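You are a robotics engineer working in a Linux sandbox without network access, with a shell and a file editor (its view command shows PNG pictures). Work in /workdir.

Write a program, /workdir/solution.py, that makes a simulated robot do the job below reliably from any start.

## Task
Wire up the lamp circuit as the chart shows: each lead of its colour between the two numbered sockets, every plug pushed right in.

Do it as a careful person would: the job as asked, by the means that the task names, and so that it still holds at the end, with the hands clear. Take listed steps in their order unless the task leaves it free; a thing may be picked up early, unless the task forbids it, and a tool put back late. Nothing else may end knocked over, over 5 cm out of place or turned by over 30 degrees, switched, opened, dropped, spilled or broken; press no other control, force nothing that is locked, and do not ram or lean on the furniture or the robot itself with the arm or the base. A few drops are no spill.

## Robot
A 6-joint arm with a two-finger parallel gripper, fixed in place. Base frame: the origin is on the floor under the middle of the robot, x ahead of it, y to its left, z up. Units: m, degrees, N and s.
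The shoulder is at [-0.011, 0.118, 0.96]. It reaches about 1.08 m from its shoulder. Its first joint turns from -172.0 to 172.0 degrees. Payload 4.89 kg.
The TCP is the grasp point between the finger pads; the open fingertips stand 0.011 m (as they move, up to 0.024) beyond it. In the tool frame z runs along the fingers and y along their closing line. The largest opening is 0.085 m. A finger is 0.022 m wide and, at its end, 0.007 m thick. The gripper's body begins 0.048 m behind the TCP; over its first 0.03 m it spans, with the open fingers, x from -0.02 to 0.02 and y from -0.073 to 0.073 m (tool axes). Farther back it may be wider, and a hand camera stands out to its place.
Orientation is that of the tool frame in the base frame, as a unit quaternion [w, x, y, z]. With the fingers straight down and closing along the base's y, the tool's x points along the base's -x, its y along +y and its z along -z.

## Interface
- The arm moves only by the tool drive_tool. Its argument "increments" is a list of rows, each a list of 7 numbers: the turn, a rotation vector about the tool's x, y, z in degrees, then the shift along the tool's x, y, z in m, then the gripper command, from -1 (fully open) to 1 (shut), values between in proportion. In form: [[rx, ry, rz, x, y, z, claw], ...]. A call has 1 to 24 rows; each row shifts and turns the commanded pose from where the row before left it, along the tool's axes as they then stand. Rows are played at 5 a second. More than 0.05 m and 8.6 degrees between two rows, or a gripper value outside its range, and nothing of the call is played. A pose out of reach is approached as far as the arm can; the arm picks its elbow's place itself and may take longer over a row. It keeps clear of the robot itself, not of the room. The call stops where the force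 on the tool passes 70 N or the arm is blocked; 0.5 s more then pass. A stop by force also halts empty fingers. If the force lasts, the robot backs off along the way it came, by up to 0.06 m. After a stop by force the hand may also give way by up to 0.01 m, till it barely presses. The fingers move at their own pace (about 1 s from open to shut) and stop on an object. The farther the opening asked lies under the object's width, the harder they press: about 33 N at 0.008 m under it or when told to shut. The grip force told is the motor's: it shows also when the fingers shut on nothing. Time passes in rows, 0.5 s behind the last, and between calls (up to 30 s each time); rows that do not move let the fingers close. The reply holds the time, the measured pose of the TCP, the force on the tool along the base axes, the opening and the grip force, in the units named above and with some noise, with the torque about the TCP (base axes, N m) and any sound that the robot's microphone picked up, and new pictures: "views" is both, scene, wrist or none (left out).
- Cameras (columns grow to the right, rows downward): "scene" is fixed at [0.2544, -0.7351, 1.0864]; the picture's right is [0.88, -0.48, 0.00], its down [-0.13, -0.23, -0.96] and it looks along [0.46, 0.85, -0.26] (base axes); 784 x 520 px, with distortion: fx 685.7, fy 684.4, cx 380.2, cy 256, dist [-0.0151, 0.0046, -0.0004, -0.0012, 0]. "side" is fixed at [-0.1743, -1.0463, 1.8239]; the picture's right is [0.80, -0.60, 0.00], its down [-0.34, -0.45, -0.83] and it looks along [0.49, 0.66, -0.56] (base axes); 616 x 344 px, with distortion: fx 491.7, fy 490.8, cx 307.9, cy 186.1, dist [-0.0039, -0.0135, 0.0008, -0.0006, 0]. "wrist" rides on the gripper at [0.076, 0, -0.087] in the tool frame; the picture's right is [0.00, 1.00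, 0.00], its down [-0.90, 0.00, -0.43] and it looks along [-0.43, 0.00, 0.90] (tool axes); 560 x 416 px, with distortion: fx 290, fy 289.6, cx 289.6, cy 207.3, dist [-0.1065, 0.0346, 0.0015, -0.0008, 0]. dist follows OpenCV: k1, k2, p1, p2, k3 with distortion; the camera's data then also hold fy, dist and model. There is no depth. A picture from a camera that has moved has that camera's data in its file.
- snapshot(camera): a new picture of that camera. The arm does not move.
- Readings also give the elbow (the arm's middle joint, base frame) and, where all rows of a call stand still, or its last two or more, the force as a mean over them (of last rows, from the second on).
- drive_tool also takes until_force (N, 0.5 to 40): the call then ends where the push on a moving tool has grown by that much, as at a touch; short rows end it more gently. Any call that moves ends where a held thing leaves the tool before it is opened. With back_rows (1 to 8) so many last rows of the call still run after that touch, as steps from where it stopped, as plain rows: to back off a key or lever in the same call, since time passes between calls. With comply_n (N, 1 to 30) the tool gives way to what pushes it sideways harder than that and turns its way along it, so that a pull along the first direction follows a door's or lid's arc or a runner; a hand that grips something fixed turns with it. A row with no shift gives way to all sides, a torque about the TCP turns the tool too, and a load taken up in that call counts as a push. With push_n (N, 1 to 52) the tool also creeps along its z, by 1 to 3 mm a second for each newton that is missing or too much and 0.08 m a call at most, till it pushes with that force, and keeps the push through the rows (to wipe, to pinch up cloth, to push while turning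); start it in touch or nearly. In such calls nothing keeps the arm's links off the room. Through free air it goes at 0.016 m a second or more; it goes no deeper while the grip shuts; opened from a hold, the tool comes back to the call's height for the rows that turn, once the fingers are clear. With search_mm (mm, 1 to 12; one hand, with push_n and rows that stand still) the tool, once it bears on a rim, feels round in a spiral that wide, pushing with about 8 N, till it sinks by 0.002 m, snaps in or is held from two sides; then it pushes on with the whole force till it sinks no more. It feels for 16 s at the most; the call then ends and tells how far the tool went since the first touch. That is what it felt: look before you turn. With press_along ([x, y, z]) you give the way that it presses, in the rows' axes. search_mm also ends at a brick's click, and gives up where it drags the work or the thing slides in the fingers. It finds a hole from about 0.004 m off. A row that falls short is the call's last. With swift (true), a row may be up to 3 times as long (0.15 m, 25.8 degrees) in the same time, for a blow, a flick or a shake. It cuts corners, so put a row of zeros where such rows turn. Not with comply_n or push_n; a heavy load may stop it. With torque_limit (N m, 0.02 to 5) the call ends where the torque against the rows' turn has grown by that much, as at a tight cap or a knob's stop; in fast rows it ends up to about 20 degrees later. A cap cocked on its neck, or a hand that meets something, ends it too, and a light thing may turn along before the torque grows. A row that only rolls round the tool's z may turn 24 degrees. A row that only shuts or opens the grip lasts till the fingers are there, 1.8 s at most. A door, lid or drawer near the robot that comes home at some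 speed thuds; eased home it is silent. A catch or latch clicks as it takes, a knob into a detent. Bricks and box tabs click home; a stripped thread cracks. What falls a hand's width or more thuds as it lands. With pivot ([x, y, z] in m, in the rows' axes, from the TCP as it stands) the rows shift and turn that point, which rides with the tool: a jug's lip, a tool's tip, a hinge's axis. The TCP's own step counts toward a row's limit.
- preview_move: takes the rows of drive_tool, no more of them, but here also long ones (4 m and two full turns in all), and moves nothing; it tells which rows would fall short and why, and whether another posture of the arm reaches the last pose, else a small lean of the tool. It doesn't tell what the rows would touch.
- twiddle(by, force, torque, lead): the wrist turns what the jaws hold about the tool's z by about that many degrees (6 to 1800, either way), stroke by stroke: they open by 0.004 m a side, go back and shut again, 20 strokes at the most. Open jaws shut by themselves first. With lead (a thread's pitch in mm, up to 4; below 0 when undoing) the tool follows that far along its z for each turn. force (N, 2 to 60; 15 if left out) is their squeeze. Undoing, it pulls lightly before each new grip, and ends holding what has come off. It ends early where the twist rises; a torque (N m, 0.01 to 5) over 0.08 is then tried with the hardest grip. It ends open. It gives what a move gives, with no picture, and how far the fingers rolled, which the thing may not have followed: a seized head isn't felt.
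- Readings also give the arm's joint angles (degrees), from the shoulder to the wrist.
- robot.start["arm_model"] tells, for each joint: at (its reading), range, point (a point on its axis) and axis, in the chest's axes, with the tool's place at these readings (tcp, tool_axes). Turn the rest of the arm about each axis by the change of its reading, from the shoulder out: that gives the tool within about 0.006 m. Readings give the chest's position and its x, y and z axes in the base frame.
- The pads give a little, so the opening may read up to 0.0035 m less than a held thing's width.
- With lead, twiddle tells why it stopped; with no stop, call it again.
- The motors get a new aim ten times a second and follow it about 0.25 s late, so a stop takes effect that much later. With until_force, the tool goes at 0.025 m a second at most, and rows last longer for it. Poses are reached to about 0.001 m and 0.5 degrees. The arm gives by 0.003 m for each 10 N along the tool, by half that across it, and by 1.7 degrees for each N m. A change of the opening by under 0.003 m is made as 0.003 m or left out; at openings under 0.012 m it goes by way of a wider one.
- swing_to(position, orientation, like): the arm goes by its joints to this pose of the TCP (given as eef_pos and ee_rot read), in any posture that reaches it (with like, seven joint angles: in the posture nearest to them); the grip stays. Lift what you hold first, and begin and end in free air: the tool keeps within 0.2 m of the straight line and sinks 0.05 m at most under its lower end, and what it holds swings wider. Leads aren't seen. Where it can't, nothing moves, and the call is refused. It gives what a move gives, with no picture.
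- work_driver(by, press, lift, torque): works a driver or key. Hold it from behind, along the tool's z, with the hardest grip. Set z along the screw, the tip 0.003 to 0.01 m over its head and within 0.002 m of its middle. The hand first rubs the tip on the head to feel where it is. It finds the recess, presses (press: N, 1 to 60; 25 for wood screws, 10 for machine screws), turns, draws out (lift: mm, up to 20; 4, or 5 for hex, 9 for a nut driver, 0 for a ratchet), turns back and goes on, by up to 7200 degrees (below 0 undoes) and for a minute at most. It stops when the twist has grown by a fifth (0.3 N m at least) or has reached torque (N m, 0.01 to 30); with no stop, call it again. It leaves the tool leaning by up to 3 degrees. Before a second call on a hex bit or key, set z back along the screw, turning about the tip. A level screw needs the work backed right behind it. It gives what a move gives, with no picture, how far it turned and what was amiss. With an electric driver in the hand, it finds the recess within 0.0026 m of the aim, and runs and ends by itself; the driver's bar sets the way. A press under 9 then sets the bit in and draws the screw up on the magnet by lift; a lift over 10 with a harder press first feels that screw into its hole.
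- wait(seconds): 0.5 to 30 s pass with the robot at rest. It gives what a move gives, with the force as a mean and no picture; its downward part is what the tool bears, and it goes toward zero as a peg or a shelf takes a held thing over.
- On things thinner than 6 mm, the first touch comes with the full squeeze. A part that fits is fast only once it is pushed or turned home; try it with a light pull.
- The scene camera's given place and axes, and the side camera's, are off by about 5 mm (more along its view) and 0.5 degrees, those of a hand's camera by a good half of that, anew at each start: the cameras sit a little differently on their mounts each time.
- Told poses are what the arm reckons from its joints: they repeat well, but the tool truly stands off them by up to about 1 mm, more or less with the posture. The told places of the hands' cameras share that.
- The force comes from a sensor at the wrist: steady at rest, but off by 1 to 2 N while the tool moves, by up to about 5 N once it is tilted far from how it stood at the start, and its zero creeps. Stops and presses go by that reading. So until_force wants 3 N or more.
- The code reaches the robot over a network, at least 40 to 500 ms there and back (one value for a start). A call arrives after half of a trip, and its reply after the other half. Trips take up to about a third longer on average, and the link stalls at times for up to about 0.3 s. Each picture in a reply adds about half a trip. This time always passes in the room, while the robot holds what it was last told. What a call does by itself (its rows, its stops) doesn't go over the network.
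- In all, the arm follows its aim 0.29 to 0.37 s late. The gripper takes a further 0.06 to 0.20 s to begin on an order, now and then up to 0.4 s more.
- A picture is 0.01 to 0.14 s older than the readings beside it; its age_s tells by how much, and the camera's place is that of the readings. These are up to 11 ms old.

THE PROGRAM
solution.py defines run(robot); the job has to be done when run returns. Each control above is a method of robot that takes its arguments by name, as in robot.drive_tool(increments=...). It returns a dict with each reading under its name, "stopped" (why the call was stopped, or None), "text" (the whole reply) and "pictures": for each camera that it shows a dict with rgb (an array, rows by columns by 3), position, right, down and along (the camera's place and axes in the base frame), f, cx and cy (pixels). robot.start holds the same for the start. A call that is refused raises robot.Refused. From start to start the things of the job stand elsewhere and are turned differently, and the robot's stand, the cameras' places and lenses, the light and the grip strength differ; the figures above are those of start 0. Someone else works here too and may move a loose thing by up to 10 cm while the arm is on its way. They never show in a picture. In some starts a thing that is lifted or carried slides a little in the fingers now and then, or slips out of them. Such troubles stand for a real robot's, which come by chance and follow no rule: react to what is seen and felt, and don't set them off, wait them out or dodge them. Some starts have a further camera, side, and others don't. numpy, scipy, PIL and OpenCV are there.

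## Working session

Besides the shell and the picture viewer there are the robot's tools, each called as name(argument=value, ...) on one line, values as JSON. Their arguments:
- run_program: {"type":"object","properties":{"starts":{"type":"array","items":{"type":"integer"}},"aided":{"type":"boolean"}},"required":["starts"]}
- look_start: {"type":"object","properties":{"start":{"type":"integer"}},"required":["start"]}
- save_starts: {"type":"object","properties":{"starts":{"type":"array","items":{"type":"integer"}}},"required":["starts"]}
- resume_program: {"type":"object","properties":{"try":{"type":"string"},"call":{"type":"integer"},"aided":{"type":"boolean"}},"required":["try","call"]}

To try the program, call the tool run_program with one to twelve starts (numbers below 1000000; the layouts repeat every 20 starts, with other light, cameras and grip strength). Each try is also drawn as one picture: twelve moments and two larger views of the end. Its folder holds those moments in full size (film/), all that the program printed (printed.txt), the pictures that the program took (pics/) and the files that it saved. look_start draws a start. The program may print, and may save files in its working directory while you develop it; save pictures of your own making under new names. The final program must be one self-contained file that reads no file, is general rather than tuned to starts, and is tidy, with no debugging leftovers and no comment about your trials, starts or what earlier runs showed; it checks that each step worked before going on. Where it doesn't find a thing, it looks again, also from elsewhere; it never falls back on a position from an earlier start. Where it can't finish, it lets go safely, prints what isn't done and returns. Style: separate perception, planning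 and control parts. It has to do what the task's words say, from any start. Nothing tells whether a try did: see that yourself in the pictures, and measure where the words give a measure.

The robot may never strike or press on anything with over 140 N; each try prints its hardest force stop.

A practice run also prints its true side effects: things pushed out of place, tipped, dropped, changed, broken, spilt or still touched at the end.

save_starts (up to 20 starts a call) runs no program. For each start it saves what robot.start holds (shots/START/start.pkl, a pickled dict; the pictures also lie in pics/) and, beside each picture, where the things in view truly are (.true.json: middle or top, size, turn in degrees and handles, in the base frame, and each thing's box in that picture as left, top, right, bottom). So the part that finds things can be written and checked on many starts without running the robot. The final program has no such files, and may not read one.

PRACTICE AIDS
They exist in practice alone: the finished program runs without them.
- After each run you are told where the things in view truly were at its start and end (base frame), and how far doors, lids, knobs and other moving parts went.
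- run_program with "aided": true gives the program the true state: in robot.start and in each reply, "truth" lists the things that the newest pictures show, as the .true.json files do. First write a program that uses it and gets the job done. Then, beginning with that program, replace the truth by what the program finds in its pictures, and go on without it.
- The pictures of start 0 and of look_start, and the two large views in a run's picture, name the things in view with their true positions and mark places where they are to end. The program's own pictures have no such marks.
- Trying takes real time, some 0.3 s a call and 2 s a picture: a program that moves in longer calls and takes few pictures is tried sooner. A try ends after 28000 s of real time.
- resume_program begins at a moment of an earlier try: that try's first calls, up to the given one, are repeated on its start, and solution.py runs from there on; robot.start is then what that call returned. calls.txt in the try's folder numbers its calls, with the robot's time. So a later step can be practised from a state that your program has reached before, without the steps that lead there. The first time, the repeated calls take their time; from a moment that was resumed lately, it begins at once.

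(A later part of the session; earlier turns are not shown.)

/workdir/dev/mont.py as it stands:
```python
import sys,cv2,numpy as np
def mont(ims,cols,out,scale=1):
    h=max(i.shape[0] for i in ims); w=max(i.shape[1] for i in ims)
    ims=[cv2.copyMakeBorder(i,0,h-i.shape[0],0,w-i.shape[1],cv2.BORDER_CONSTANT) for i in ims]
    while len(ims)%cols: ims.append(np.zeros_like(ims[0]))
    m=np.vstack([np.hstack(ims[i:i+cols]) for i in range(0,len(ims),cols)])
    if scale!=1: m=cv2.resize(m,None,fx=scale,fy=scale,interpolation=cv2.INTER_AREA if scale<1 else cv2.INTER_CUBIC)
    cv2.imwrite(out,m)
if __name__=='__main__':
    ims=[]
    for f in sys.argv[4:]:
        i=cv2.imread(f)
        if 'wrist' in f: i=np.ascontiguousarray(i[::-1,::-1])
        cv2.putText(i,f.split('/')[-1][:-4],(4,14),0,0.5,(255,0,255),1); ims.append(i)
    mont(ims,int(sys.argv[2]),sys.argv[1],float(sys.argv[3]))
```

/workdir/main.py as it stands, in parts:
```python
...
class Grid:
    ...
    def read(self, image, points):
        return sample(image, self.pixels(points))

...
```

```bash
cd /workdir; cat src/50_plan.py src/55_ways.py
```

```text
# ======================================================================== planning: what to do next

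HOOK_REACH = 0.135
PATIENCE = 4


@dataclass(frozen=True)
class Wire:
    """One line of the chart. Sockets are counted from 0."""
    colour: str
    sockets: tuple

    def other(self, socket):
        return sum(self.sockets) - socket

    def loop(self, offsets):
        """Points along the U that the finished lead will roughly form in front of its sockets."""
        first, second = offsets[list(self.sockets)]
        angles = np.linspace(0, np.pi, 81)
        across = np.sign(np.cos(angles)) * np.abs(np.cos(angles)) ** 1.4
        depth = 0.545 * CABLE_LENGTH - 0.19 * abs(first - second)
        return np.c_[-0.04 - depth * np.sin(angles), (first + second) / 2 + across * (first - second) / 2]


WIRES = tuple(Wire(colour, (first - 1, second - 1)) for colour, first, second in CHART)


@dataclass
class Move:
    """A loose plug, its lead, and the socket it is to go into; with haul, the whole lead is lifted on the way."""
    lead: Lead
    wire: Wire
    plug: Plug
    socket: int
    haul: bool = False

    @property
    def partner(self):
        return next((plug for plug in self.lead.plugs if plug is not self.plug), None)

    @property
    def cable(self):
        return self.lead.cable_from(self.plug)

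    @property
    def other_socket(self):
        return self.wire.other(self.socket)


def match_leads(leads, wires, offsets):
    """Pairs of a loose lead and the wire it will become: the shortest ways within each colour."""
    pairs = []
    for colour in COLOURS:
        own = [lead for lead in leads if lead.plugs[0].colour == colour]
        wanted = [wire for wire in wires if wire.colour == colour]
        count = min(len(own), len(wanted))
        options = [list(zip(some, order)) for some in itertools.combinations(own, count)
                   for order in itertools.permutations(wanted, count)]
        pairs += min(options, key=lambda option: sum(
            (lead.plugs[0].middle[1] - offsets[k]) ** 2 for lead, wire in option for k in wire.sockets))
    return pairs


def overshadowed(plug, loop):
    """From 0 to 1, how much a loop would hinder gripping a plug; most where it hangs above the bench."""
    distances = np.linalg.norm(plug.point([-0.02, -0.005, 0.01])[:, None, :2] - loop, axis=-1).min(0)
    return float(np.max(np.clip((0.030 - distances) / 0.012, 0, 1) * np.interp(loop[:, 0], (-0.19, -0.13), (0.4, 1))))


def order_leads(pairs, offsets):
    """The order in which finished loops come to lie on as few waiting leads as possible.

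    A covered lead counts the more, the farther it has to travel.
    """
    harm = np.zeros((len(pairs), len(pairs)))
    for (i, (_, done)), (j, (lead, wire)) in itertools.permutations(enumerate(pairs), 2):
        low, high = sorted(offsets[list(done.sockets)])
        sides = np.array([plug.middle[1] for plug in lead.plugs])
        covered = np.clip(np.minimum(sides - low, high - sides) / 0.04 + 1, 0, 1).mean()
        travel = np.abs(offsets[list(wire.sockets)] - sides.mean()).max()
        harm[i, j] = (0.5 * covered * (1 + (travel / 0.15) ** 2)
                      + sum(overshadowed(plug, done.loop(offsets)) for plug in lead.plugs))
    order = min(itertools.permutations(range(len(pairs))), key=lambda p: np.triu(harm[np.ix_(p, p)]).sum())
    return [pairs[k] for k in order]


def first_moves(lead, wire, offsets, setbacks, drawn_to):
    """Moves that begin a lead, best first: left plug to left socket, and away from its partner.

    The lead is hauled if it is twisted, or its partner is far off or has proved hard to grip.
    It is hauled as well, and by that plug, after a plug was drawn out from under a loop to drawn_to.
    """
    if len(lead.plugs) == 1:
        plug = lead.plugs[0]
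        return [Move(lead, wire, plug, min(wire.sockets, key=lambda k: abs(offsets[k] - plug.middle[1])))]
    loop = np.vstack([lead.plugs[0].middle[:2], lead.cable, lead.plugs[1].middle[:2]])
    turning = np.sum(loop[:, 0] * np.roll(loop[:, 1], -1) - loop[:, 1] * np.roll(loop[:, 0], -1))
    left, right = lead.plugs if turning > 0 else lead.plugs[::-1]
    left_socket, right_socket = sorted(wire.sockets)
    moves = [Move(lead, wire, left, left_socket), Move(lead, wire, right, right_socket)]
    for move in moves:
        move.haul = (drawn_to is not None or lead.crosses_itself or setbacks[move.other_socket] >= PATIENCE
                     or abs(move.partner.middle[1] - offsets[move.socket]) > 0.75 * CABLE_LENGTH)

    def cost(move):
        if drawn_to is not None:
            return np.linalg.norm(move.plug.middle[:2] - drawn_to)
        spread = (offsets[move.socket] - move.partner.middle[1]) * (1 if move.plug is left else -1)
        return max(spread - 0.09, 4 * (0.09 - spread))

    return sorted(moves, key=cost)


def plan_moves(leads, seated, offsets, setbacks, on_top):
    """All possible moves, the next one first: half-done leads, then new ones; after setbacks a move waits.

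    on_top tells, by wire, where a plug was just laid on top of everything.
    """
    moves = []
    for lead in leads:
        anchor = lead.plugs[0].socket
        if anchor is not None and len(lead.plugs) == 2:
            wire = next(wire for wire in WIRES if anchor in wire.sockets)
            moves.append(Move(lead, wire, lead.plugs[1], wire.other(anchor)))
    loose = [lead for lead in leads if lead.plugs[0].socket is None]
    untouched = [wire for wire in WIRES if not any(k in seated for k in wire.sockets)]
    for lead, wire in order_leads(match_leads(loose, untouched, offsets), offsets):
        moves += first_moves(lead, wire, offsets, setbacks, on_top.get(wire))
    return sorted(moves, key=lambda move: (setbacks[move.socket] // PATIENCE, move.wire not in on_top))


def in_the_way(moves, offsets):
    """The waiting moves whose plugs the first move's loop would come to hinder, worst first."""
    first = moves[0]
    if first.lead.plugs[0].socket is not None:
        return []
    rated = [(overshadowed(move.plug, first.wire.loop(offsets)), move) for move in moves if move.lead is not first.lead]
    return [move for share, move in sorted(rated, key=lambda entry: -entry[0]) if share > 0.5]


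def loops_before(moves, move, offsets):
    """The loops that will be laid before a move's lead has its turn."""
    earlier = itertools.takewhile(lambda other: other.lead is not move.lead, moves)
    return [wire.loop(offsets) for wire in {other.wire for other in earlier}]


def hook_on_the_way(mosaic, move, offsets, fixed_colours):
    """Where, along a plug's cable, it crosses a fixed cable that the way to its socket crosses again; or None.

    Carried over a cable that it lies under, a lead is wound round it, and jams or curls up.
    """
    plug, cable = move.plug, move.cable
    stub = cable[:int(HOOK_REACH / CABLE_STEP)]
    way = every_millimetre(np.array([plug.middle, *path_to_socket(plug.middle, offsets[move.socket])])[:, :2])[:-50]
    if not len(way):
        return None
    own = np.vstack([plug.point(np.linspace(SLEEVE_END, PIN_TIP, 8))[:, :2], stub])
    apart = np.linalg.norm(way[:, None] - own, axis=-1).min(1) > 0.012
    met = (mosaic.grid.read(mosaic.cover, way)[apart] > 0.45).any(0) | move.haul
    met[COLOURS.index(plug.colour)] |= (np.linalg.norm(way[:, None] - cable[len(stub) + 8:], axis=-1) < 0.003).any()
    places = np.nonzero(crossings(mosaic, stub)[:, met & np.isin(COLOURS, fixed_colours)].any(1))[0]
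    return SLEEVE_END - places.max() / 1000 if len(places) else None


def free_spot(mosaic, move, wanted, loops=(), neighbours=None):
    """A place near wanted for the middle of a loose plug, with room for the fingers round it.

    loops are still to be laid. With neighbours, the plug has to leave its place, and not toward those.
    """
    grid, plug, partner = mosaic.grid, move.plug, move.partner
    taken = np.uint8((mosaic.cover.sum(-1) > 0.4) | ~mosaic.top)
    grid.draw(taken, plug.point([BODY_HALF, SLEEVE_END]), 0.020, 0)
    if partner is not None:
        grid.draw(taken, move.cable[:20], 0.008, 0)
    weight = np.float32(taken) + 2 * at_least(taken, 8)
    for loop in loops:
        grid.draw(weight, loop, 0.008, 1.0)
    clutter = cv2.blur(weight, (44, 50)) + 0.4 * cv2.blur(weight, (70, 90))
    spots = grid.points[::5, ::5].reshape(-1, 2)
    anchored = partner is not None and partner.socket is not None
    spots = spots[(spots[:, 0] > (-0.25 if anchored else -0.22)) & (spots[:, 0] < -0.11) & (np.abs(spots[:, 1]) < 0.38)]
    costs = grid.read(clutter, spots) + 1.2 * np.linalg.norm(spots - wanted[:2], axis=1)
    if anchored:
        costs += np.linalg.norm(spots - partner.point(SLEEVE_END)[:2], axis=1) > 0.7 * CABLE_LENGTH
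    if neighbours is not None:
        ways = spots - plug.middle[:2]
        costs += np.linalg.norm(ways, axis=1) < 0.03
        for other in neighbours:
            toward = (other.middle - plug.middle)[:2]
            share = np.clip(ways @ toward / (ways * ways + 1e-9).sum(1), 0, 1)
            closest = np.linalg.norm(share[:, None] * ways - toward, axis=1)
            costs += 0.3 * (closest < min(np.linalg.norm(toward), 0.025) - 0.001)
            if np.linalg.norm(toward) < 0.028:
                costs += 0.3 * (np.abs((ways - toward) @ heading(plug.yaw + 90)[:2]) < 0.055)
    return spots[np.argmin(costs)]


# ======================================================================== planning: grips


def clears_boxes(position, axes, opening):
    """Whether the hand keeps off the boxes and the chart at this pose in the row's frame."""
    half = opening / 2
    slices = [(0, 0.011, half + 0.008, FINGER_REACH), (0, 0.012, half + 0.016, 0.010), (0, 0.019, half + 0.036, -0.015),
              (0, 0.020, 0.068, -0.048), (0, 0.042, 0.065, -0.080), (0.076, 0.030, 0.030, -0.070)]
    corners = np.array([(x + a * dx, b * dy, z) for x, dx, dy, z in slices for a in (1, -1) for b in (1, -1)])
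    points = position + corners @ axes.T
    return not any(((points[:, 0] > depth) & (points[:, 2] < height)).any() for depth, height in BOX_PROFILE)


@dataclass
class Grip:
    """A way to take hold from above. along is the place on the plug or, far behind, on its cable.

    way is where the lead points there; slide is how far to move it that way before it is lifted.
    """
    position: np.ndarray
    yaw: float
    way: float
    opening: float
    along: float
    risk: float = 0.0
    slide: float = 0.0

    @property
    def on_body(self):
        return abs(self.along) < 0.021

    @property
    def far_behind(self):
        return self.along < -0.045

    def repeats(self, tried):
        return sum(np.linalg.norm(self.position[:2] - grip.position[:2]) < 0.012 for grip in tried)

    def facing(self, way):
        """The hand's yaw at which the held lead points that way, or as nearly as the wrist allows."""
        return float(np.clip(self.yaw + wrap(way - self.way), -LARGEST_YAW, LARGEST_YAW))


def slide_free(near, along):
    """How far to slide a plug gripped here, so that it lifts no cable with it; and the risk that is left."""
    plug = near.plug
    crossings = np.array([t for t in np.arange(-0.040, PIN_TIP, 0.004)
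                          if near.area(near.tall | near.fixed, plug.point(t), plug.yaw, (0, 0.004), (0, 0.008)) > 4])
    ahead, behind = crossings[crossings >= along], crossings[crossings < along]
    if len(ahead):
        return ahead.min() - PIN_TIP - 0.012, 0.8 * (len(behind) > 0)
    if len(behind) and along > SLEEVE_END:
        advance = behind.max() + 0.06
        return (advance, 0.2) if plug.point(PIN_TIP + advance)[0] < -0.045 else (0.0, 0.8)
    return 0.0, 0.0


def rate_grip(near, point, yaw, opening, along, flipped=False):
    """The grip at this point of a plug or its cable, with its risk; None where the hand cannot go."""
    length = (-FINGER_HALF_WIDTH - 0.0015, FINGER_HALF_WIDTH + 0.002)
    outer = opening / 2 + FINGER_THICKNESS + 0.0015
    flat = near.area(near.any, point, yaw, length, (0, outer))
    slide, risk = slide_free(near, along)
    risk += (near.area(near.tall, point, yaw, length, (0, outer)) / 8
             + near.area(near.thick, point, yaw, length, (0, outer + 0.005)) / 8
             + near.area(near.fixed, point, yaw, length, (0, outer + 0.010)))
    if abs(along) < 0.021:
        tips = max(point[2] - 0.0043, 0.004 if flat > 4 else 0)
        risk += 0.3 * (flat > 4) + flat / 600
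    else:
        tips = 0.0
        risk += flat / 12 + near.area(near.any, point, yaw, (-0.017, 0.017), (0, outer + 0.004)) / 150
    hand_yaw = wrap(yaw + 180 * flipped)
    position = np.r_[point[:2], tips + FINGER_REACH]
    if abs(hand_yaw) > LARGEST_YAW or not clears_boxes(position, hand_axes(hand_yaw), opening):
        return None
    return Grip(position, hand_yaw, yaw, opening, along, risk, slide)


def grip_for_socket(near):
    """The best grip from which the plug can go straight into a socket, or None."""
    plug = near.plug
    grips = [rate_grip(near, plug.point(along), plug.yaw, opening, along)
             for along in np.linspace(-0.013, -0.001, 5) for opening in (0.021, 0.016)]
    return min((grip for grip in grips if grip and -25 < plug.pitch < 10), default=None,
               key=lambda grip: grip.risk + 25 * abs(grip.along + 0.005) + 0.1 * (grip.opening < 0.02))


def grip_for_clearing(near, tried, behind=PIN_TIP):
    """The best grip on a plug, its pin or the first stretch of its cable; behind a place, away from tried ones."""
    plug, cable = near.plug, near.cable
    places = [(plug.point(along), plug.yaw, 0.017, along) for along in np.arange(-0.020, 0.0201, 0.004)]
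    places += [(plug.point(along), plug.yaw, 0.013, along) for along in (0.031, -0.031, -0.035)]
    places += [(cable[k - 2:k + 3].mean(0), bearing(cable[k - 2] - cable[k + 2]), 0.013, SLEEVE_END - k * CABLE_STEP)
               for k in range(2, len(cable) - 2) if near.cable_shows[k - 2:k + 3].all()]
    grips = [rate_grip(near, *place, flipped) for place in places if place[3] < behind for flipped in (False, True)]
    return min((grip for grip in grips if grip), default=None, key=lambda grip: (
        grip.risk + 8 * abs(grip.along) + abs(wrap(grip.yaw - grip.way)) / 1000
        + grip.repeats(tried) * (1 + grip.risk)))


def grip_for_seated(plug):
    """The grip on the sleeve of a plug in its socket, from which the fingers push on the body's rear face."""
    along = -BODY_HALF - FINGER_HALF_WIDTH - 0.002
    return Grip(plug.point(along) + (FINGER_REACH - 0.005) * UP, 0.0, 0.0, 0.021, along)


# ======================================================================== planning: ways

CARRY = 0.055
LANE = -0.10


def path_to_socket(start, socket_side, landing=None):
    """A low way to a socket, on which the lead stays flat on the bench and so keeps its shape.

    With landing, a haul: high enough for the whole lead to hang free, and then laying its other plug there.
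    """
    end = np.array([LANE, socket_side, CARRY])
    if landing is None:
        return [np.array([min(start[0], LANE), start[1], CARRY]), end]
    high = CABLE_LENGTH + 0.12
    return [np.array([-0.20, start[1], high]), np.array([landing[0] + 0.085, landing[1], high]),
            np.array([landing[0] - 0.045, landing[1], high / 2]), np.array([LANE - 0.04, socket_side, 0.10]), end]


def trail_path(start, grip, spot, partner):
    """A way for a held cable: up till its plug hangs free, then down and back, so that the plug lies on spot.

    Gives the points and the yaw that the plug will have. A seated partner limits how far the cable can go.
    """
    length = -grip.along
    anchor, slack = start, np.inf
    if partner is not None and partner.socket is not None:
        anchor, slack = partner.point(SLEEVE_END) + (0, 0, 0.02), CABLE_LENGTH - length - 0.015

    def end(yaw):
        return np.r_[spot, CARRY] - length * heading(yaw)

    def overreach(point):
        return max(np.linalg.norm(point - anchor) - slack, 0)

    yaw = min(range(-80, 81, 10), key=lambda y: overreach(end(y)) + max(-0.32 - end(y)[0], 0) + abs(y) / 5000)
    high = length + 0.07
    points = np.array([np.r_[(start - 0.03 * heading(grip.way))[:2], high], np.r_[spot, high], end(yaw)])
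    return [p + (anchor - p) * overreach(p) / np.linalg.norm(p - anchor) for p in points], yaw
```

```bash
cd /workdir; cat src/60_hand.py src/65_skills.py
```

```text
# ======================================================================== control: the hand


class Hand:
    """Straight moves in the row's frame. The robot adds up steps, so the aim is kept here too."""

    def __init__(self, robot):
        self.robot, self.reply = robot, robot.start
        self.row = Row(SOCKET_HEIGHT * UP, 0.0)
        self.mount = np.zeros(6)
        self.opening = FULL_OPENING
        self.sounds = []
        self.snagged = False
        self.idle_force = np.zeros(3)
        self.aim = self._measured()

    @property
    def position(self):
        return self.row.from_base(self._measured()[0])

    @property
    def turn(self):
        """The hand's turn away from fingers down and facing the sockets."""
        return self.row.axes.T @ self._measured()[1] @ FINGERS_DOWN

    @property
    def yaw(self):
        return bearing(self.turn[:, 0])

    @property
    def force(self):
        return np.array(self.reply["force"], float) @ self.row.axes

    @property
    def width(self):
        return self.reply["grip_width"]

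    @property
    def stopped(self):
        return bool(self.reply["stopped"])

    def _measured(self):
        w, x, y, z = self.reply["ee_rot"]
        return np.array(self.reply["eef_pos"], float), Rotation.from_quat([x, y, z, w]).as_matrix()

    def _drive(self, steps, **options):
        claw = 1 - 2 * self.opening / FULL_OPENING
        self.reply = self.robot.drive_tool(increments=[[*map(float, step), claw] for step in steps], **options)
        self.sounds += re.findall(r"[a-z]+", str(self.reply.get("heard") or ""))
        if self.stopped:
            self.aim = self._measured()
        return not self.stopped

    def _move(self, goal, goal_axes, step, guard):
        position, axes = self.aim
        shift, turn = goal - position, Rotation.from_matrix(axes.T @ goal_axes).as_rotvec()
        count = int(np.ceil(max(np.linalg.norm(shift) / step, np.degrees(np.linalg.norm(turn)) / 8, 1)))
        steps = [np.r_[np.degrees(turn), shift @ axes @ Rotation.from_rotvec(turn * k / count).as_matrix()] / count
                 for k in range(count)]
        for first in range(0, count, 24):
            if not self._drive(steps[first:first + 24], **({"until_force": guard} if guard else {})):
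                return False
        self.aim = goal, goal_axes
        if np.linalg.norm(self._measured()[0] - goal) > 0.02:
            self.aim = self._measured()
            return False
        return True

    def go(self, position, yaw=0.0, tilt=0.0, step=0.045, guard=None):
        """Go straight to a pose; with guard, stop at that force. True on arrival."""
        return self._move(self.row.to_base(position), self.row.axes @ hand_axes(yaw, tilt), step, guard)

    def shift(self, vector, step=0.02, guard=None):
        return self._move(self.aim[0] + self.row.axes @ vector, self.aim[1], step, guard)

    def set_opening(self, opening):
        self.opening = opening
        self._drive(np.zeros((2, 6)))

    def feel_for_hole(self, force):
        """Press ahead and feel round till the held pin sinks in."""
        ahead = self.row.axes[:, 0] @ self.aim[1]
        self._drive(np.zeros((4, 6)), push_n=force, search_mm=5, press_along=ahead.tolist())
        self.aim = self._measured()

    def look(self):
        self._drive(np.zeros((1, 6)), views="wrist")
        return View(self.reply["pictures"]["wrist"], self.mount)

    def in_hand(self, plug):
        """A plug's pose relative to the hand."""
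        return plug.moved(self.turn.T, -self.turn.T @ self.position)

    def in_row(self, held):
        return held.moved(self.turn, self.position)


# ======================================================================== control: handling plugs

HOVER = 0.085
CLEAR_OF_LEADS = 0.31
SNAG_FORCE = 6
FIRM_PUSH = 11
LARGEST_PUSH = 42


def holds_plug(hand):
    return 0.0095 < hand.width < 0.015


def let_go(hand):
    """Open a little and rise out of the leads' reach. A cable that has caught on a finger is eased off."""
    hand.set_opening(min(max(hand.width + 0.008, 0.013), FULL_OPENING))
    for ahead, side, turn in ((0.06, 0.0, 0), (0.03, 0.05, 30), (0.0, -0.10, -60), (-0.04, 0.05, 30)):
        hand.shift((CLEAR_OF_LEADS - hand.position[2]) * UP, guard=SNAG_FORCE)
        if not hand.stopped:
            return
        hand.snagged = True
        log('caught', hand.position * 1000, hand.force)
        x, y, z = hand.position
        if z < HOVER:
            hand.shift(np.array([-0.012, side / 5, -0.003]), guard=2 * SNAG_FORCE)
        else:
            hand.opening = 0.013 if hand.opening > 0.04 else FULL_OPENING
            hand.go([min(x + ahead, -0.07), y + side, max(z - 0.03, HOVER)],
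                    np.clip(hand.yaw + turn, -60, 60), guard=2 * SNAG_FORCE)
    hand.shift((CLEAR_OF_LEADS - hand.position[2]) * UP, step=0.003, guard=35)


def take(hand, grip):
    """Lower the fingers round a plug or cable and shut them. False if they are stopped or hold the wrong thing."""
    hand.opening = grip.opening
    above = np.r_[grip.position[:2], max(0.065, grip.position[2] + 0.02)]
    if hand.go(above + 0.025 * UP, grip.yaw) and hand.go(above, grip.yaw, step=0.015):
        hand.idle_force = hand.force
        hand.go(grip.position + 0.016 * UP + above - hand.position, grip.yaw, guard=4)
        touch = 0.003 if grip.position[2] < FINGER_REACH + 0.001 else 0.0
        hand.shift(grip.position - touch * UP - hand.position, step=0.003, guard=4)
        log('take', (hand.position - grip.position) * 1000, hand.force)
        if hand.position[2] < grip.position[2] + 0.003:
            hand.set_opening(0.0)
            log('shut', hand.width, hand.force)
            if holds_plug(hand) if grip.on_body else 0.0006 < hand.width < 0.009:
                return True
    let_go(hand)
    return False


def slide_out(hand, grip):
    """Slide what is held along the bench, out from under anything that lies across it."""
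    way = heading(grip.way) * grip.slide
    way *= min(1, max(hand.position[0] + 0.31, 0) / max(-way[0], 1e-6))
    return not grip.slide or (hand.shift(0.0015 * UP) and hand.shift(way, guard=SNAG_FORCE))


def follow(hand, path, yaw=0.0):
    """Carry something through points; False where it snags or is lost. High up the hand leans, for more reach."""
    for point in path:
        hand.go(point, yaw, np.interp(point[2], (0.3, 0.5), (0, 30)), step=0.01, guard=SNAG_FORCE)
        if hand.stopped:
            hand.snagged = True
            return False
    return True


def lift(hand, grip):
    return follow(hand, [np.r_[hand.position[:2], CARRY]], grip.yaw)


def set_down(hand, backward=np.zeros(3)):
    """Lower what is held to the bench and leave it there."""
    for _ in range(3):
        goal = np.r_[(hand.position + backward)[:2], FINGER_REACH + 0.002]
        if hand.shift(goal - hand.position, step=0.004, guard=4) or hand.position[2] < CARRY:
            break
    let_go(hand)


def lay_down(hand, grip, held, spot, yaw):
    """Put the held plug's middle on a spot, last drawing it backward so that it trails straight."""
    hand_yaw = grip.facing(yaw)
    place = np.r_[spot - (attitude(hand_yaw) @ held.middle)[:2], CARRY]
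    place[0] = np.clip(place[0], -0.32, -0.08)
    ahead = (0.015 if grip.along < SLEEVE_END else 0.0) * heading(hand_yaw + held.yaw)
    follow(hand, [place + ahead], hand_yaw)
    set_down(hand, -ahead)


def trail(hand, grip, spot, partner):
    """Draw a plug out by its cable and lay it on top of everything. True if all of that was done."""
    (up, *rest), yaw = trail_path(hand.position, grip, spot, partner)
    done = follow(hand, [up], grip.yaw) and follow(hand, rest, grip.facing(yaw))
    set_down(hand)
    return done


class Insertion:
    """Puts the held plug into a socket. The pin's tip is steered by the measured pose of the hand.

    bias is where sockets are felt to be, against where they are seen; it is improved in place.
    """

    def __init__(self, hand, held, socket, bias):
        self.hand, self.held, self.bias = hand, held, bias
        self.hole = np.array([0.0, hand.row.offsets[socket], SOCKET_HEIGHT])
        self.trim = np.zeros(3)
        self.earlier_sounds = len(hand.sounds)

    @property
    def snapped(self):
        return "snap" in self.hand.sounds[self.earlier_sounds:]

    @property
    def tip(self):
        return self.hand.in_row(self.held).point(PIN_TIP) - self.hole

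    def pose(self, depth):
        yaw, tilt = -self.held.yaw, -self.held.pitch
        return self.hole + depth * AHEAD + self.trim - attitude(yaw, tilt) @ self.held.point(PIN_TIP), yaw, tilt

    def go(self, depth, **options):
        return self.hand.go(*self.pose(depth), **options)

    def sight(self):
        """See how the plug lies in the fingers and where the socket is beside its pin."""
        hand = self.hand
        if not self.go(-0.035, step=0.01, guard=SNAG_FORCE) and np.abs(self.tip + 0.035 * AHEAD).max() > 0.005:
            return False
        view = hand.look()
        plug, agreement = measure_held(view, hand.row, hand.in_row(self.held))
        log('sight', (hand.in_hand(plug).middle - self.held.middle) * 1000, round(hand.in_hand(plug).yaw, 1), round(hand.in_hand(plug).pitch - self.held.pitch, 1), round(agreement, 2))
        if agreement > 0.45:
            self.held = hand.in_hand(plug)
        ring = ring_beside_pin(view, hand.row, self.hole)
        log('ring', ring and round(ring * 1000, 1))
        self.hole[1] += ring or 0.0
        position, yaw, tilt = self.pose(PIN_TIP - BODY_HALF)
        return holds_plug(hand) and abs(tilt) < 30 and clears_boxes(position, hand_axes(yaw, tilt), hand.width)

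    def enter(self):
        """Bring the pin into the hole, by feel if it meets the rim."""
        for depth in (-0.010, -0.006, -0.003):
            self.go(depth, step=0.004, guard=SNAG_FORCE)
            self.trim[1:] -= 0.8 * (self.tip - self.bias)[1:]
        log('front', self.tip * 1000, self.trim * 1000)
        self.go(0.008, step=0.002, guard=8)
        log('enter', self.tip * 1000, self.hand.force)
        if self.tip[0] < 0.004 and holds_plug(self.hand):
            before = self.tip[0]
            self.hand.feel_for_hole(12)
            log('search', self.tip * 1000, self.hand.force)
            if self.tip[0] < max(before + 0.002, 0.003) or np.abs(self.tip[1:]).max() > 0.008:
                return False
            self.bias[1:] += 0.5 * (np.clip(self.tip, -0.001, 0.001) - self.bias)[1:]
        return holds_plug(self.hand)

    def press_home(self):
        """Push till the plug snaps in, and on till it bears firmly; give up where the fingers slide along it.

        The arm gives under the push and would wedge the pin, so the hand yields to side forces.
        """
        hand, home = self.hand, PIN_TIP - BODY_HALF
        self.trim[1:] = self.tip[1:]
        for depth in home + 0.002 * np.arange(12):
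            snapped = self.snapped
            moved = self.go(depth, step=0.003)
            log('push', depth, self.tip * 1000, hand.force, self.snapped)
            sliding = self.tip[0] > home + 0.004 or hand.position[0] > -FINGER_HALF_WIDTH - 0.005
            if sliding or not moved or -hand.force[0] > (FIRM_PUSH if snapped else LARGEST_PUSH):
                break
            self.trim += ARM_GIVE * (0, 0.7, 1) * (hand.force - hand.idle_force)
        self.trim[1:] = self.tip[1:]
        self.go(self.tip[0] + 0.001, step=0.004)
        return self.snapped
```

```bash
cd /workdir; cat src/70_job.py
```

```text
# ======================================================================== control: looking


class Scout:
    """Takes the hand camera to where something can be seen, and measures it."""

    FAR_POSES = (([0.48, 0.05, 1.05], 0, 40), ([0.42, 0.0, 1.15], 0, 35), ([0.45, 0.2, 1.08], -20, 40),
                 ([0.45, -0.15, 1.08], 20, 40), ([0.55, 0.05, 1.1], 0, 30))
    # Beside the row's middle, yaw, tilt, back from the sockets, up from the bench.
    RING_POSES = ((0.24, -25, 35, 0.10, 0.12), (0.22, 30, 5, 0.08, 0.12), (0.0, 0, 50, 0.11, 0.13),
                  (-0.22, -30, 5, 0.08, 0.12), (-0.24, 25, 35, 0.10, 0.12))

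    def __init__(self, hand):
        self.hand = hand

    def survey(self):
        """Find the row of sockets and calibrate the camera on it. True if that worked."""
        hand, base = self.hand, self.hand.row
        for pose in self.FAR_POSES:
            hand.row = base
            hand.go(*pose)
            rough = find_row(hand.look())
            if rough is None:
                continue
            hand.row, views = rough, []
            for side, yaw, tilt, back, up in self.RING_POSES:
                hand.go(np.array([0, side, up]) - back * heading(yaw), yaw, tilt)
                views.append(hand.look())
            fit = adjust_row(views, rough)
            if fit:
                hand.row, hand.mount = fit
                return True
        return False

    def overview(self, misses):
        """The whole bench. After misses it is seen from nearer and from other places."""
        hand, sheets = self.hand, []
        hand.opening = FULL_OPENING
        back, up, sides = -0.235, CLEAR_OF_LEADS, (-0.3, 0.0, 0.3)
        if misses:
            back, up = (-0.19, -0.15, -0.23)[misses % 3], 0.26
            sides = np.linspace(-0.34, 0.34, 5) + 0.04 * (-1) ** misses
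        for side in sorted(sides, key=lambda side: -side * hand.position[1]):
            hand.go([back, side, up])
            sheets.append(Sheet(hand.look(), hand.row, WHOLE_BENCH))
        return Mosaic(sheets)

    def near_views(self, point, yaw):
        """Two near pictures of a point, from left and right of a line through it."""
        hand, views = self.hand, []
        hand.opening = FULL_OPENING
        left = heading(yaw + 90)
        for side in sorted((-0.035, 0.035), key=lambda side: -side * (hand.position - point) @ left):
            spot = point + side * left
            hand.go([min(spot[0] + 0.015, -0.035), spot[1], HOVER])
            views.append(hand.look())
        return views

    def surroundings(self, views, middle, plug, guide, seated):
        grid = Grid.around(middle, 0.15, height=CABLE_RADIUS)
        return Surroundings([Sheet(view, self.hand.row, grid) for view in views], plug, guide, seated)

    def inspect(self, plug, cable, seated):
        """The plug's exact pose and what lies round it, or None if it is no longer there."""
        row, views = self.hand.row, self.near_views(plug.middle, plug.yaw)
        sheets = [Sheet(view, row, Grid.around(plug.middle, 0.07)) for view in views]
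        guesses = [found for sheet in sheets for found in find_plugs(Mosaic([sheet]), plug.colour, seated)
                   if np.linalg.norm(found.middle - plug.middle) < 0.02]

        def merit(fit):
            distance = np.linalg.norm((fit[0].middle - plug.middle)[:2])
            return fit[1] - 20 * max(distance - 0.008, 0) - 0.1 * (abs(wrap(fit[0].yaw - plug.yaw)) > 90)

        exact, agreement = max((measure_loose(views, row, guess) for guess in guesses + [plug]), key=merit)
        log('fit', exact.middle * 1000, round(exact.yaw, 1), round(exact.pitch, 1), round(agreement, 2))
        return self.surroundings(views, exact.middle, exact, cable, seated) if agreement > 0.35 else None

    def inspect_cable(self, plug, cable, seated):
        """What lies round the stretch of cable behind an inspected plug."""
        middle = np.r_[cable[16], 0]
        return self.surroundings(self.near_views(middle, bearing(cable[10] - cable[22])), middle, plug, cable, seated)

    def gaps(self, plugs):
        """How far each plug stands out of its socket, by socket; None where it is missing."""
        hand, gaps = self.hand, {}
        hand.opening = FULL_OPENING
        plugs = sorted(plugs, key=lambda plug: -plug.middle[1] * hand.position[1])
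        while plugs:
            group = [plug for plug in plugs if abs(plug.middle[1] - plugs[0].middle[1]) < 0.125]
            plugs = plugs[len(group):]
            hand.go([-0.03, (group[0].middle[1] + group[-1].middle[1]) / 2, 0.095], 0, 10)
            view = hand.look()
            gaps.update({plug.socket: measure_gap(view, hand.row, plug) for plug in group})
        return gaps


# ======================================================================== job

MOST_ROUNDS = 70


class Job:
    """Rounds of looking at the bench and moving one plug, till every plug is seen to be home."""

    def __init__(self, robot):
        self.hand = Hand(robot)
        self.scout = Scout(self.hand)
        self.seated = {}
        self.home = set()
        self.setbacks = Counter()
        self.ways_made = Counter()
        self.tried = []
        self.ghosts = []
        self.on_top = {}
        self.bias = np.array([0.0, 0.0, 0.0003])

    @property
    def seated_plugs(self):
        return [Plug.seated(colour, self.hand.row, socket) for socket, colour in self.seated.items()]

    def find_leads(self, mosaic):
        leads, seated = [], self.seated_plugs
        for colour in COLOURS:
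            wires = [wire for wire in WIRES if wire.colour == colour and not set(wire.sockets) <= set(self.seated)]
            anchors = [plug for plug in seated if any(plug.socket in wire.sockets for wire in wires)]
            if wires:
                leads += find_leads(mosaic, colour, seated, anchors, len(wires), self.ghosts)
        return leads

    def shift_plug(self, plug, grip, mosaic, moves, move):
        """Move a loose plug to where it can be gripped, now or when its turn comes."""
        hand, offsets = self.hand, self.hand.row.offsets
        log('clear', grip)
        self.tried.append(grip)
        if not take(hand, grip):
            return
        held = hand.in_hand(plug)
        if not slide_out(hand, grip) or grip.slide > 0:
            set_down(hand)
            return
        far = grip.far_behind or abs(plug.yaw) > LARGEST_YAW
        wanted = np.array([-0.12, plug.middle[1]]) if far else plug.point(grip.slide)
        leeway = 0.08 if far else 0.02
        wanted[1] += np.clip(offsets[move.socket] - wanted[1], -leeway, leeway)
        neighbours = [other.plug for other in moves if other.plug is not move.plug and not grip.far_behind]
        spot = free_spot(mosaic, move, wanted, loops_before(moves, move, offsets), neighbours)
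        log('spot', spot * 1000)
        if grip.far_behind:
            if trail(hand, grip, spot, move.partner):
                self.on_top = {move.wire: spot}
        elif lift(hand, grip):
            lay_down(hand, grip, held, spot, np.clip(plug.yaw, -25, 25))
        else:
            set_down(hand)

    def make_way(self, mosaic, moves):
        """Move aside a plug that the next loop would cover. True if anything was touched."""
        wire = moves[0].wire
        for move in in_the_way(moves, self.hand.row.offsets):
            if self.ways_made[wire] >= 3:
                break
            self.ways_made[wire] += 1
            log('aside', move.plug.colour, move.plug.middle[:2] * 1000)
            near = self.scout.inspect(move.plug, move.cable, self.seated_plugs)
            grip = near and grip_for_clearing(near, [])
            if grip and grip.on_body and grip.risk < 1:
                show_near(near, [None, grip])
                self.shift_plug(near.plug, grip, mosaic, moves, move)
                return True
        return False

    def cable_grip(self, plug, move, behind=PIN_TIP):
        far = self.scout.inspect_cable(plug, move.cable, self.seated_plugs)
        grip = grip_for_clearing(far, self.tried, behind)
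        show_near(far, [None, grip])
        return grip

    def unhook(self, plug, mosaic, moves):
        """Draw the next plug out from under a cable that it would be wound round. True if that was tried."""
        move = moves[0]
        hook = hook_on_the_way(mosaic, move, self.hand.row.offsets, list(self.seated.values()))
        if hook is None or move.wire in self.on_top or sum(grip.far_behind for grip in self.tried) >= 3:
            return False
        grip = self.cable_grip(plug, move, min(hook, -0.04) - 0.008)
        log('hook', round(hook * 1000))
        if grip is None or grip.risk > 1.5:
            return False
        self.shift_plug(plug, replace(grip, slide=min(grip.slide, -0.06)), mosaic, moves, move)
        return True

    def uncover(self, near, mosaic, moves):
        """Move the next plug, which cannot be gripped for its socket where it lies; or let it wait."""
        move = moves[0]
        grip = grip_for_clearing(near, self.tried)
        if grip is None or grip.risk > 0.5 or grip.repeats(self.tried):
            grip = min(filter(None, (grip, self.cable_grip(near.plug, move))), default=None,
                       key=lambda grip: grip.risk + grip.repeats(self.tried))
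        if grip and grip.risk < 2 + self.setbacks[move.socket]:
            self.shift_plug(near.plug, grip, mosaic, moves, move)
        else:
            log('postpone', grip)
            self.setbacks[move.socket] += PATIENCE - 1

    def plug_in(self, plug, grip, mosaic, move):
        """Take a plug to its socket. If it snags on the way it is taken back; if it won't go in, laid down."""
        hand, offsets = self.hand, self.hand.row.offsets
        if not take(hand, grip):
            self.tried.append(grip)
            return False
        held = hand.in_hand(plug)
        insertion = Insertion(hand, replace(held, middle=held.middle * (1, 0, 1), yaw=0.0), move.socket, self.bias)
        landing = free_spot(mosaic, move, np.array([-0.14, offsets[move.other_socket]])) if move.haul else None
        move.haul and log('haul', landing * 1000)
        carried = (slide_out(hand, grip) and lift(hand, grip)
                   and follow(hand, path_to_socket(hand.position, offsets[move.socket], landing)))
        if carried and insertion.sight() and insertion.enter():
            self.seated[move.socket] = plug.colour
            self.tried, self.ghosts, self.on_top = [], [], {}
            if move.haul:
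                self.on_top[move.wire], self.setbacks[move.other_socket] = landing, 0
            hand.snagged |= not insertion.press_home()
            log('in', insertion.snapped)
            let_go(hand)
            return True
        log('failed', hand.position * 1000, hand.width, hand.force, hand.reply['stopped'])
        self.on_top = {}
        if not holds_plug(hand):
            let_go(hand)
            return False
        if hand.position[0] > LANE:
            hand.shift((LANE - hand.position[0]) * AHEAD, step=0.005, guard=15)
        spot = free_spot(mosaic, move, hand.position if carried else plug.middle)
        lay_down(hand, replace(grip, yaw=0.0, way=0.0), insertion.held, spot, 0.0)
        return False

    def advance(self, mosaic, moves):
        """Plug in the next plug, or prepare for that."""
        if self.make_way(mosaic, moves):
            return
        move = moves[0]
        near = self.scout.inspect(move.plug, move.cable, self.seated_plugs)
        if near is None:
            self.ghosts.append(move.plug)
        elif self.unhook(near.plug, mosaic, moves):
            return
        else:
            grip = grip_for_socket(near)
            show_near(near, [grip, grip_for_clearing(near, self.tried)])
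            log('grip', grip)
            if grip is None or grip.risk > 1.2 + self.setbacks[move.socket] or grip.repeats(self.tried) % 3 == 2:
                self.uncover(near, mosaic, moves)
            elif self.plug_in(near.plug, grip, mosaic, move):
                return
        self.setbacks[move.socket] += 1

    def press_again(self, plug, gap):
        plug = replace(plug, middle=plug.middle - gap * AHEAD)
        log('reseat', plug.socket + 1, gap * 1000)
        if take(self.hand, grip_for_seated(plug)):
            Insertion(self.hand, self.hand.in_hand(plug), plug.socket, self.bias).press_home()
            let_go(self.hand)

    def check_plugs(self):
        """Look at the seated plugs, press home those that stand out, and forget those that are gone."""
        self.hand.snagged = False
        self.hand.sounds.clear()
        gaps = self.scout.gaps(self.seated_plugs)
        for plug in self.seated_plugs:
            k = plug.socket
            for attempt in range(4):
                if gaps[k] is not None and gaps[k] < LARGEST_GAP:
                    break
                if attempt and gaps[k] is not None:
                    self.press_again(plug, gaps[k])
                gaps.update(self.scout.gaps([plug]))
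                if gaps[k] is None:
                    del self.seated[k]
                    break
        self.home = {k for k in self.seated if gaps[k] < LARGEST_GAP}

    def work(self):
        hand, misses = self.hand, 0
        for _ in range(MOST_ROUNDS):
            mark(self)
            if hand.snagged or "pop" in hand.sounds or misses == 1 or len(self.seated) == len(SOCKET_SPACING):
                self.check_plugs()
            if len(self.seated) == len(SOCKET_SPACING) and not hand.snagged or misses > 4:
                return
            mosaic = self.scout.overview(misses)
            leads = self.find_leads(mosaic)
            moves = plan_moves(leads, self.seated, hand.row.offsets, self.setbacks, self.on_top)
            show(self, mosaic, leads, moves[0] if moves else None)
            misses = 0 if moves else misses + 1
            if moves:
                self.advance(mosaic, moves)
            else:
                self.ghosts = []
        self.check_plugs()

    def finish(self):
        """Leave the hand empty and clear, and say what is not done."""
        hand = self.hand
        if hand.opening == 0:
            set_down(hand)
        if self.seated:
            hand.go([-0.2, hand.position[1], CLEAR_OF_LEADS])
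        for wire in WIRES:
            if not set(wire.sockets) <= self.home:
                print(f"Not done: the {wire.colour} lead from {wire.sockets[0] + 1} to {wire.sockets[1] + 1}.")


def run(robot):
    job = Job(robot)
    try:
        if job.scout.survey():
            job.work()
        else:
            print("The sockets were not found.")
    except Exception as trouble:
        print(f"Stopped early: {trouble!r}")
    job.finish()
```

View /workdir/start0/pics/000_scene.png

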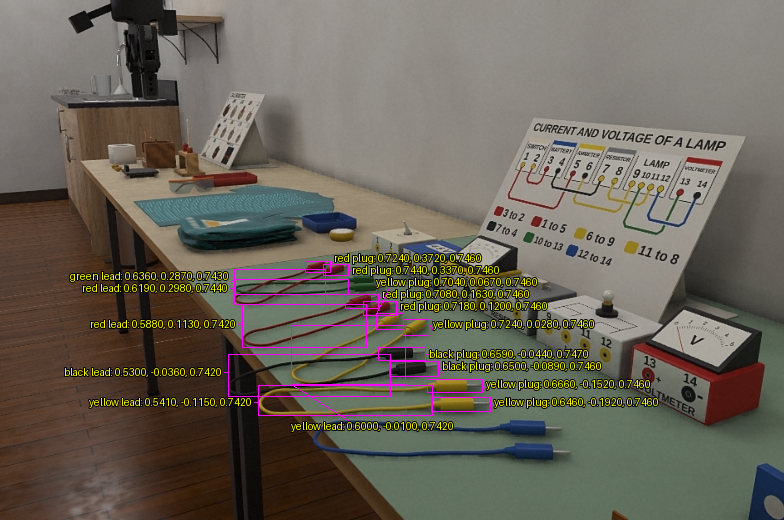

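```bash
cd /workdir; ls; ls dev; ls tries | tail -20; cat dev/ed.py; cat dev/ends.py; cat dev/brief.py
```

```text
dev
main.py
pics
runs
shots
solution.py
src
start0
v
__pycache__
brief.py
build.sh
c1.py
c2.py
ed.py
ends.py
f1.py
f2.py
f3.py
g5.py
g6.py
h0.py
h1.py
h1a.txt
h2.py
h3.py
h4.py
h5.py
lib0.py
m1.py
m2.py
m3.py
m4.py
main_020.py
mont.py
near.py
ov.py
q.py
t_check.py
t_log.py
t_resume.py
t_search.py
t_survey.py
t_tol.py
u.py
def sub(f,a,b,n=1):
    s=open('/workdir/src/'+f).read(); assert s.count(a)>=1,(f,a); assert n==0 or s.count(a)==n,(f,a,s.count(a)); open('/workdir/src/'+f,'w').write(s.replace(a,b))
def between(f,a,b,new):
    s=open('/workdir/src/'+f).read(); i=s.index(a); j=s.index(b,i) if b else len(s); open('/workdir/src/'+f,'w').write(s[:i]+new+s[j:])
import sys,glob,cv2,numpy as np
sys.path.insert(0,'dev')
from mont import mont
ims=[]
for r in sys.argv[1:]:
    fs=sorted(glob.glob(f'runs/{r}/pics/*_wrist.png'),key=lambda f:int(f.split('/')[-1].split('_')[0]))[-5:]
    row=[np.ascontiguousarray(cv2.imread(f)[::-1,::-1])[150:380,100:460] for f in fs]
    row=np.hstack(row); cv2.putText(row,r,(4,14),0,0.5,(255,0,255),1); ims.append(row)
mont(ims,1,'v/a.png',0.8)
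import sys,re
def nums(l): return [float(x) for x in re.findall(r'-?\d+\.?\d*(?:e-?\d+)?',l)]
def brief(run,only_bad=False):
    lines=[];cur=''
    for l in open(f'/workdir/runs/{run}/log.txt'):
        n=l.split()[0]; w=l.split()[1]; f=nums(l)[1:]; rest=' '.join(l.split()[2:])
        if w=='==': 
            if cur: lines.append(cur)
            cur=''
        elif w=='leads':
            m=l.split('| move')[1]; g=nums(m)
            singles=re.findall(r'([a-z]{3})1:',l.split('|')[0])
            cur+=f"{n} "+(m.split("'")[1][:3]+f'({g[0]:.0f},{g[1]:.0f},{g[2]:.0f})>{g[3]:.0f}' if g else 'none')+(' SINGLE'+','.join(singles) if singles else '')
        elif w=='fit': cur+=(f' z{f[2]:.0f}p{f[4]:.0f}' if f[4] or abs(f[2]-6)>0.2 else '')+(f' ag{f[5]}' if f[5]<0.7 else '')
        elif w=='grip': cur+=' r'+(l.split(' r')[-1].split()[0] if ' r' in l else 'None')+(' b'+l.split(' b')[-1].strip() if ' b' in l and not l.strip().endswith('b0') else '')
        elif w=='clear': cur+=' CLEAR '+' '.join(l.split()[-3:])
        elif w=='take': cur+=f' TAKE{f[:3]}' if abs(f[2])>2 or max(abs(f[0]),abs(f[1]))>1.8 else ''
        elif w=='shut': cur+=f' w{f[0]*1e3:.1f}' if not 0.012<f[0]<0.013 else ''
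        elif w=='sight': cur+=f' SIGHT{f}' if abs(f[0])>1.5 or abs(f[2])>1.5 or abs(f[4])>3 or f[5]<0.6 else ''
        elif w=='ring': cur+=' noring' if not f else (f' ring{f[0]}' if abs(f[0])>1 else '')
        elif w=='front': cur+=f' FRONT{f[1:3]}' if max(abs(f[1]),abs(f[2]))>0.9 else ''
        elif w=='enter': cur+=f' enter{f[0]:.0f}' if f[0]<4 else ''
        elif w=='search': cur+=f' SEARCH{f[:3]}' if f[0]<9 or max(abs(f[1]),abs(f[2]))>1.2 else ''
        elif w=='push': last=f
        elif w=='in': cur+=f' in{last[1]:.0f}/{-last[4]:.0f}N'+('' if 'True' in l else ' NOSNAP')
        elif w=='!': cur+='' if 'snap None' in l or 'it sank and bears' in l else ' !'+n+' '+rest[:75]
        elif w=='spot': cur+=f' to({f[0]:.0f},{f[1]:.0f})'
        elif w=='gap': cur+=f' GAP{f}' if f[1]>1.0 or f[2]<0.7 else ''
        else: cur+=f' {w.upper()} '+rest[:90]
    lines.append(cur)
    for c in lines:
        if not only_bad or re.search(r'[A-Z]{3}|!',c): print(c)
if __name__=='__main__':
    bad='-b' in sys.argv
    for r in sys.argv[1:]:
        if r!='-b': print('##',r); brief(r,bad)ls: cannot access 'tries': No such file or directory
```

```bash
cd /workdir; cat > dev/build.sh <<'EOF'
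#!/bin/bash
# no argument: the final file (development hooks stripped); with arguments: main.py + those files
cd /workdir; cat src/*.py > main.py
if [ -n "$1" ]; then cat main.py "$@" > solution.py
else grep -vE '^\s*(move\.haul and )?(log|mark|show|show_near)\(' main.py > solution.py; fi
python3 -c "import ast;ast.parse(open('/workdir/solution.py').read())"
EOF
cat > dev/lint.py <<'EOF'
import ast,builtins,sys,re,collections
src=open('/workdir/solution.py').read(); tree=ast.parse(src)
for i,l in enumerate(src.split('\n'),1):
    if len(l)>120: print('long',i,len(l),l.strip()[:70])
    if l!=l.rstrip(): print('trailing',i)
names=collections.Counter(n.id for n in ast.walk(tree) if isinstance(n,ast.Name) and isinstance(n.ctx,ast.Load))
attrs=collections.Counter(n.attr for n in ast.walk(tree) if isinstance(n,ast.Attribute) and isinstance(n.ctx,ast.Load))
top=set()
for n in tree.body:
    if isinstance(n,(ast.FunctionDef,ast.ClassDef)): top.add(n.name)
    elif isinstance(n,ast.Assign): top|={t.id for t in n.targets if isinstance(t,ast.Name)}
    elif isinstance(n,(ast.Import,ast.ImportFrom)): top|={a.asname or a.name for a in n.names}
for t in top:
    if not names[t] and t!='run': print('unused top',t)
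for c in tree.body:
    if isinstance(c,ast.ClassDef):
        for m in c.body:
            if isinstance(m,ast.FunctionDef) and not m.name.startswith('__') and not attrs[m.name]: print('unused method',c.name,m.name)
for n in ast.walk(tree):
    if isinstance(n,ast.Attribute) and isinstance(n.ctx,ast.Store) and not attrs[n.attr]: print('unused attr',n.attr,n.lineno)
def funcs(node):
    for n in node.body:
        if isinstance(n,ast.FunctionDef): yield n
        elif isinstance(n,ast.ClassDef): yield from funcs(n)
for f in funcs(tree):
    st={n.id for n in ast.walk(f) if isinstance(n,ast.Name) and isinstance(n.ctx,ast.Store)}
    st|={n.arg for n in ast.walk(f) if isinstance(n,ast.arg)}|{n.name for n in ast.walk(f) if isinstance(n,(ast.FunctionDef,ast.ExceptHandler)) and n is not f and n.name}
    ld={n.id for n in ast.walk(f) if isinstance(n,ast.Name) and isinstance(n.ctx,ast.Load)}
    for v in st-ld-{'_','self','cls'}: print('unused local',f.name,v)
    for v in ld-st-top-set(dir(builtins)): print('undefined',f.name,v)
    for v in st&top: print('shadows',f.name,v)
    if not ast.get_docstring(f) and f.end_lineno-f.lineno>8: print('no doc',f.name,f.end_lineno-f.lineno)
print(len(src.split('\n')),'lines')
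EOF
dev/build.sh; python3 dev/lint.py; diff <(cat main.py) solution.py | grep -c '^<'
```

```text
long 91 121 return np.column_stack([np.interp(np.arange(0, lengths[-1] + 0.001, 0.
long 498 125 return np.where(others | ~mosaic.top, np.clip(evidence, -0.1, np.where
long 647 121 marks += [((PIN_TIP - PIN_RADIUS) * axis + PIN_RADIUS * ahead + t * si
unused attr view 351
no doc project 9
shadows find_ring rim
no doc __init__ 9
no doc __init__ 11
no doc __init__ 18
shadows slide_free crossings
no doc _move 13
no doc __init__ 10
no doc work 15
no doc run 9
1760 lines
26
```

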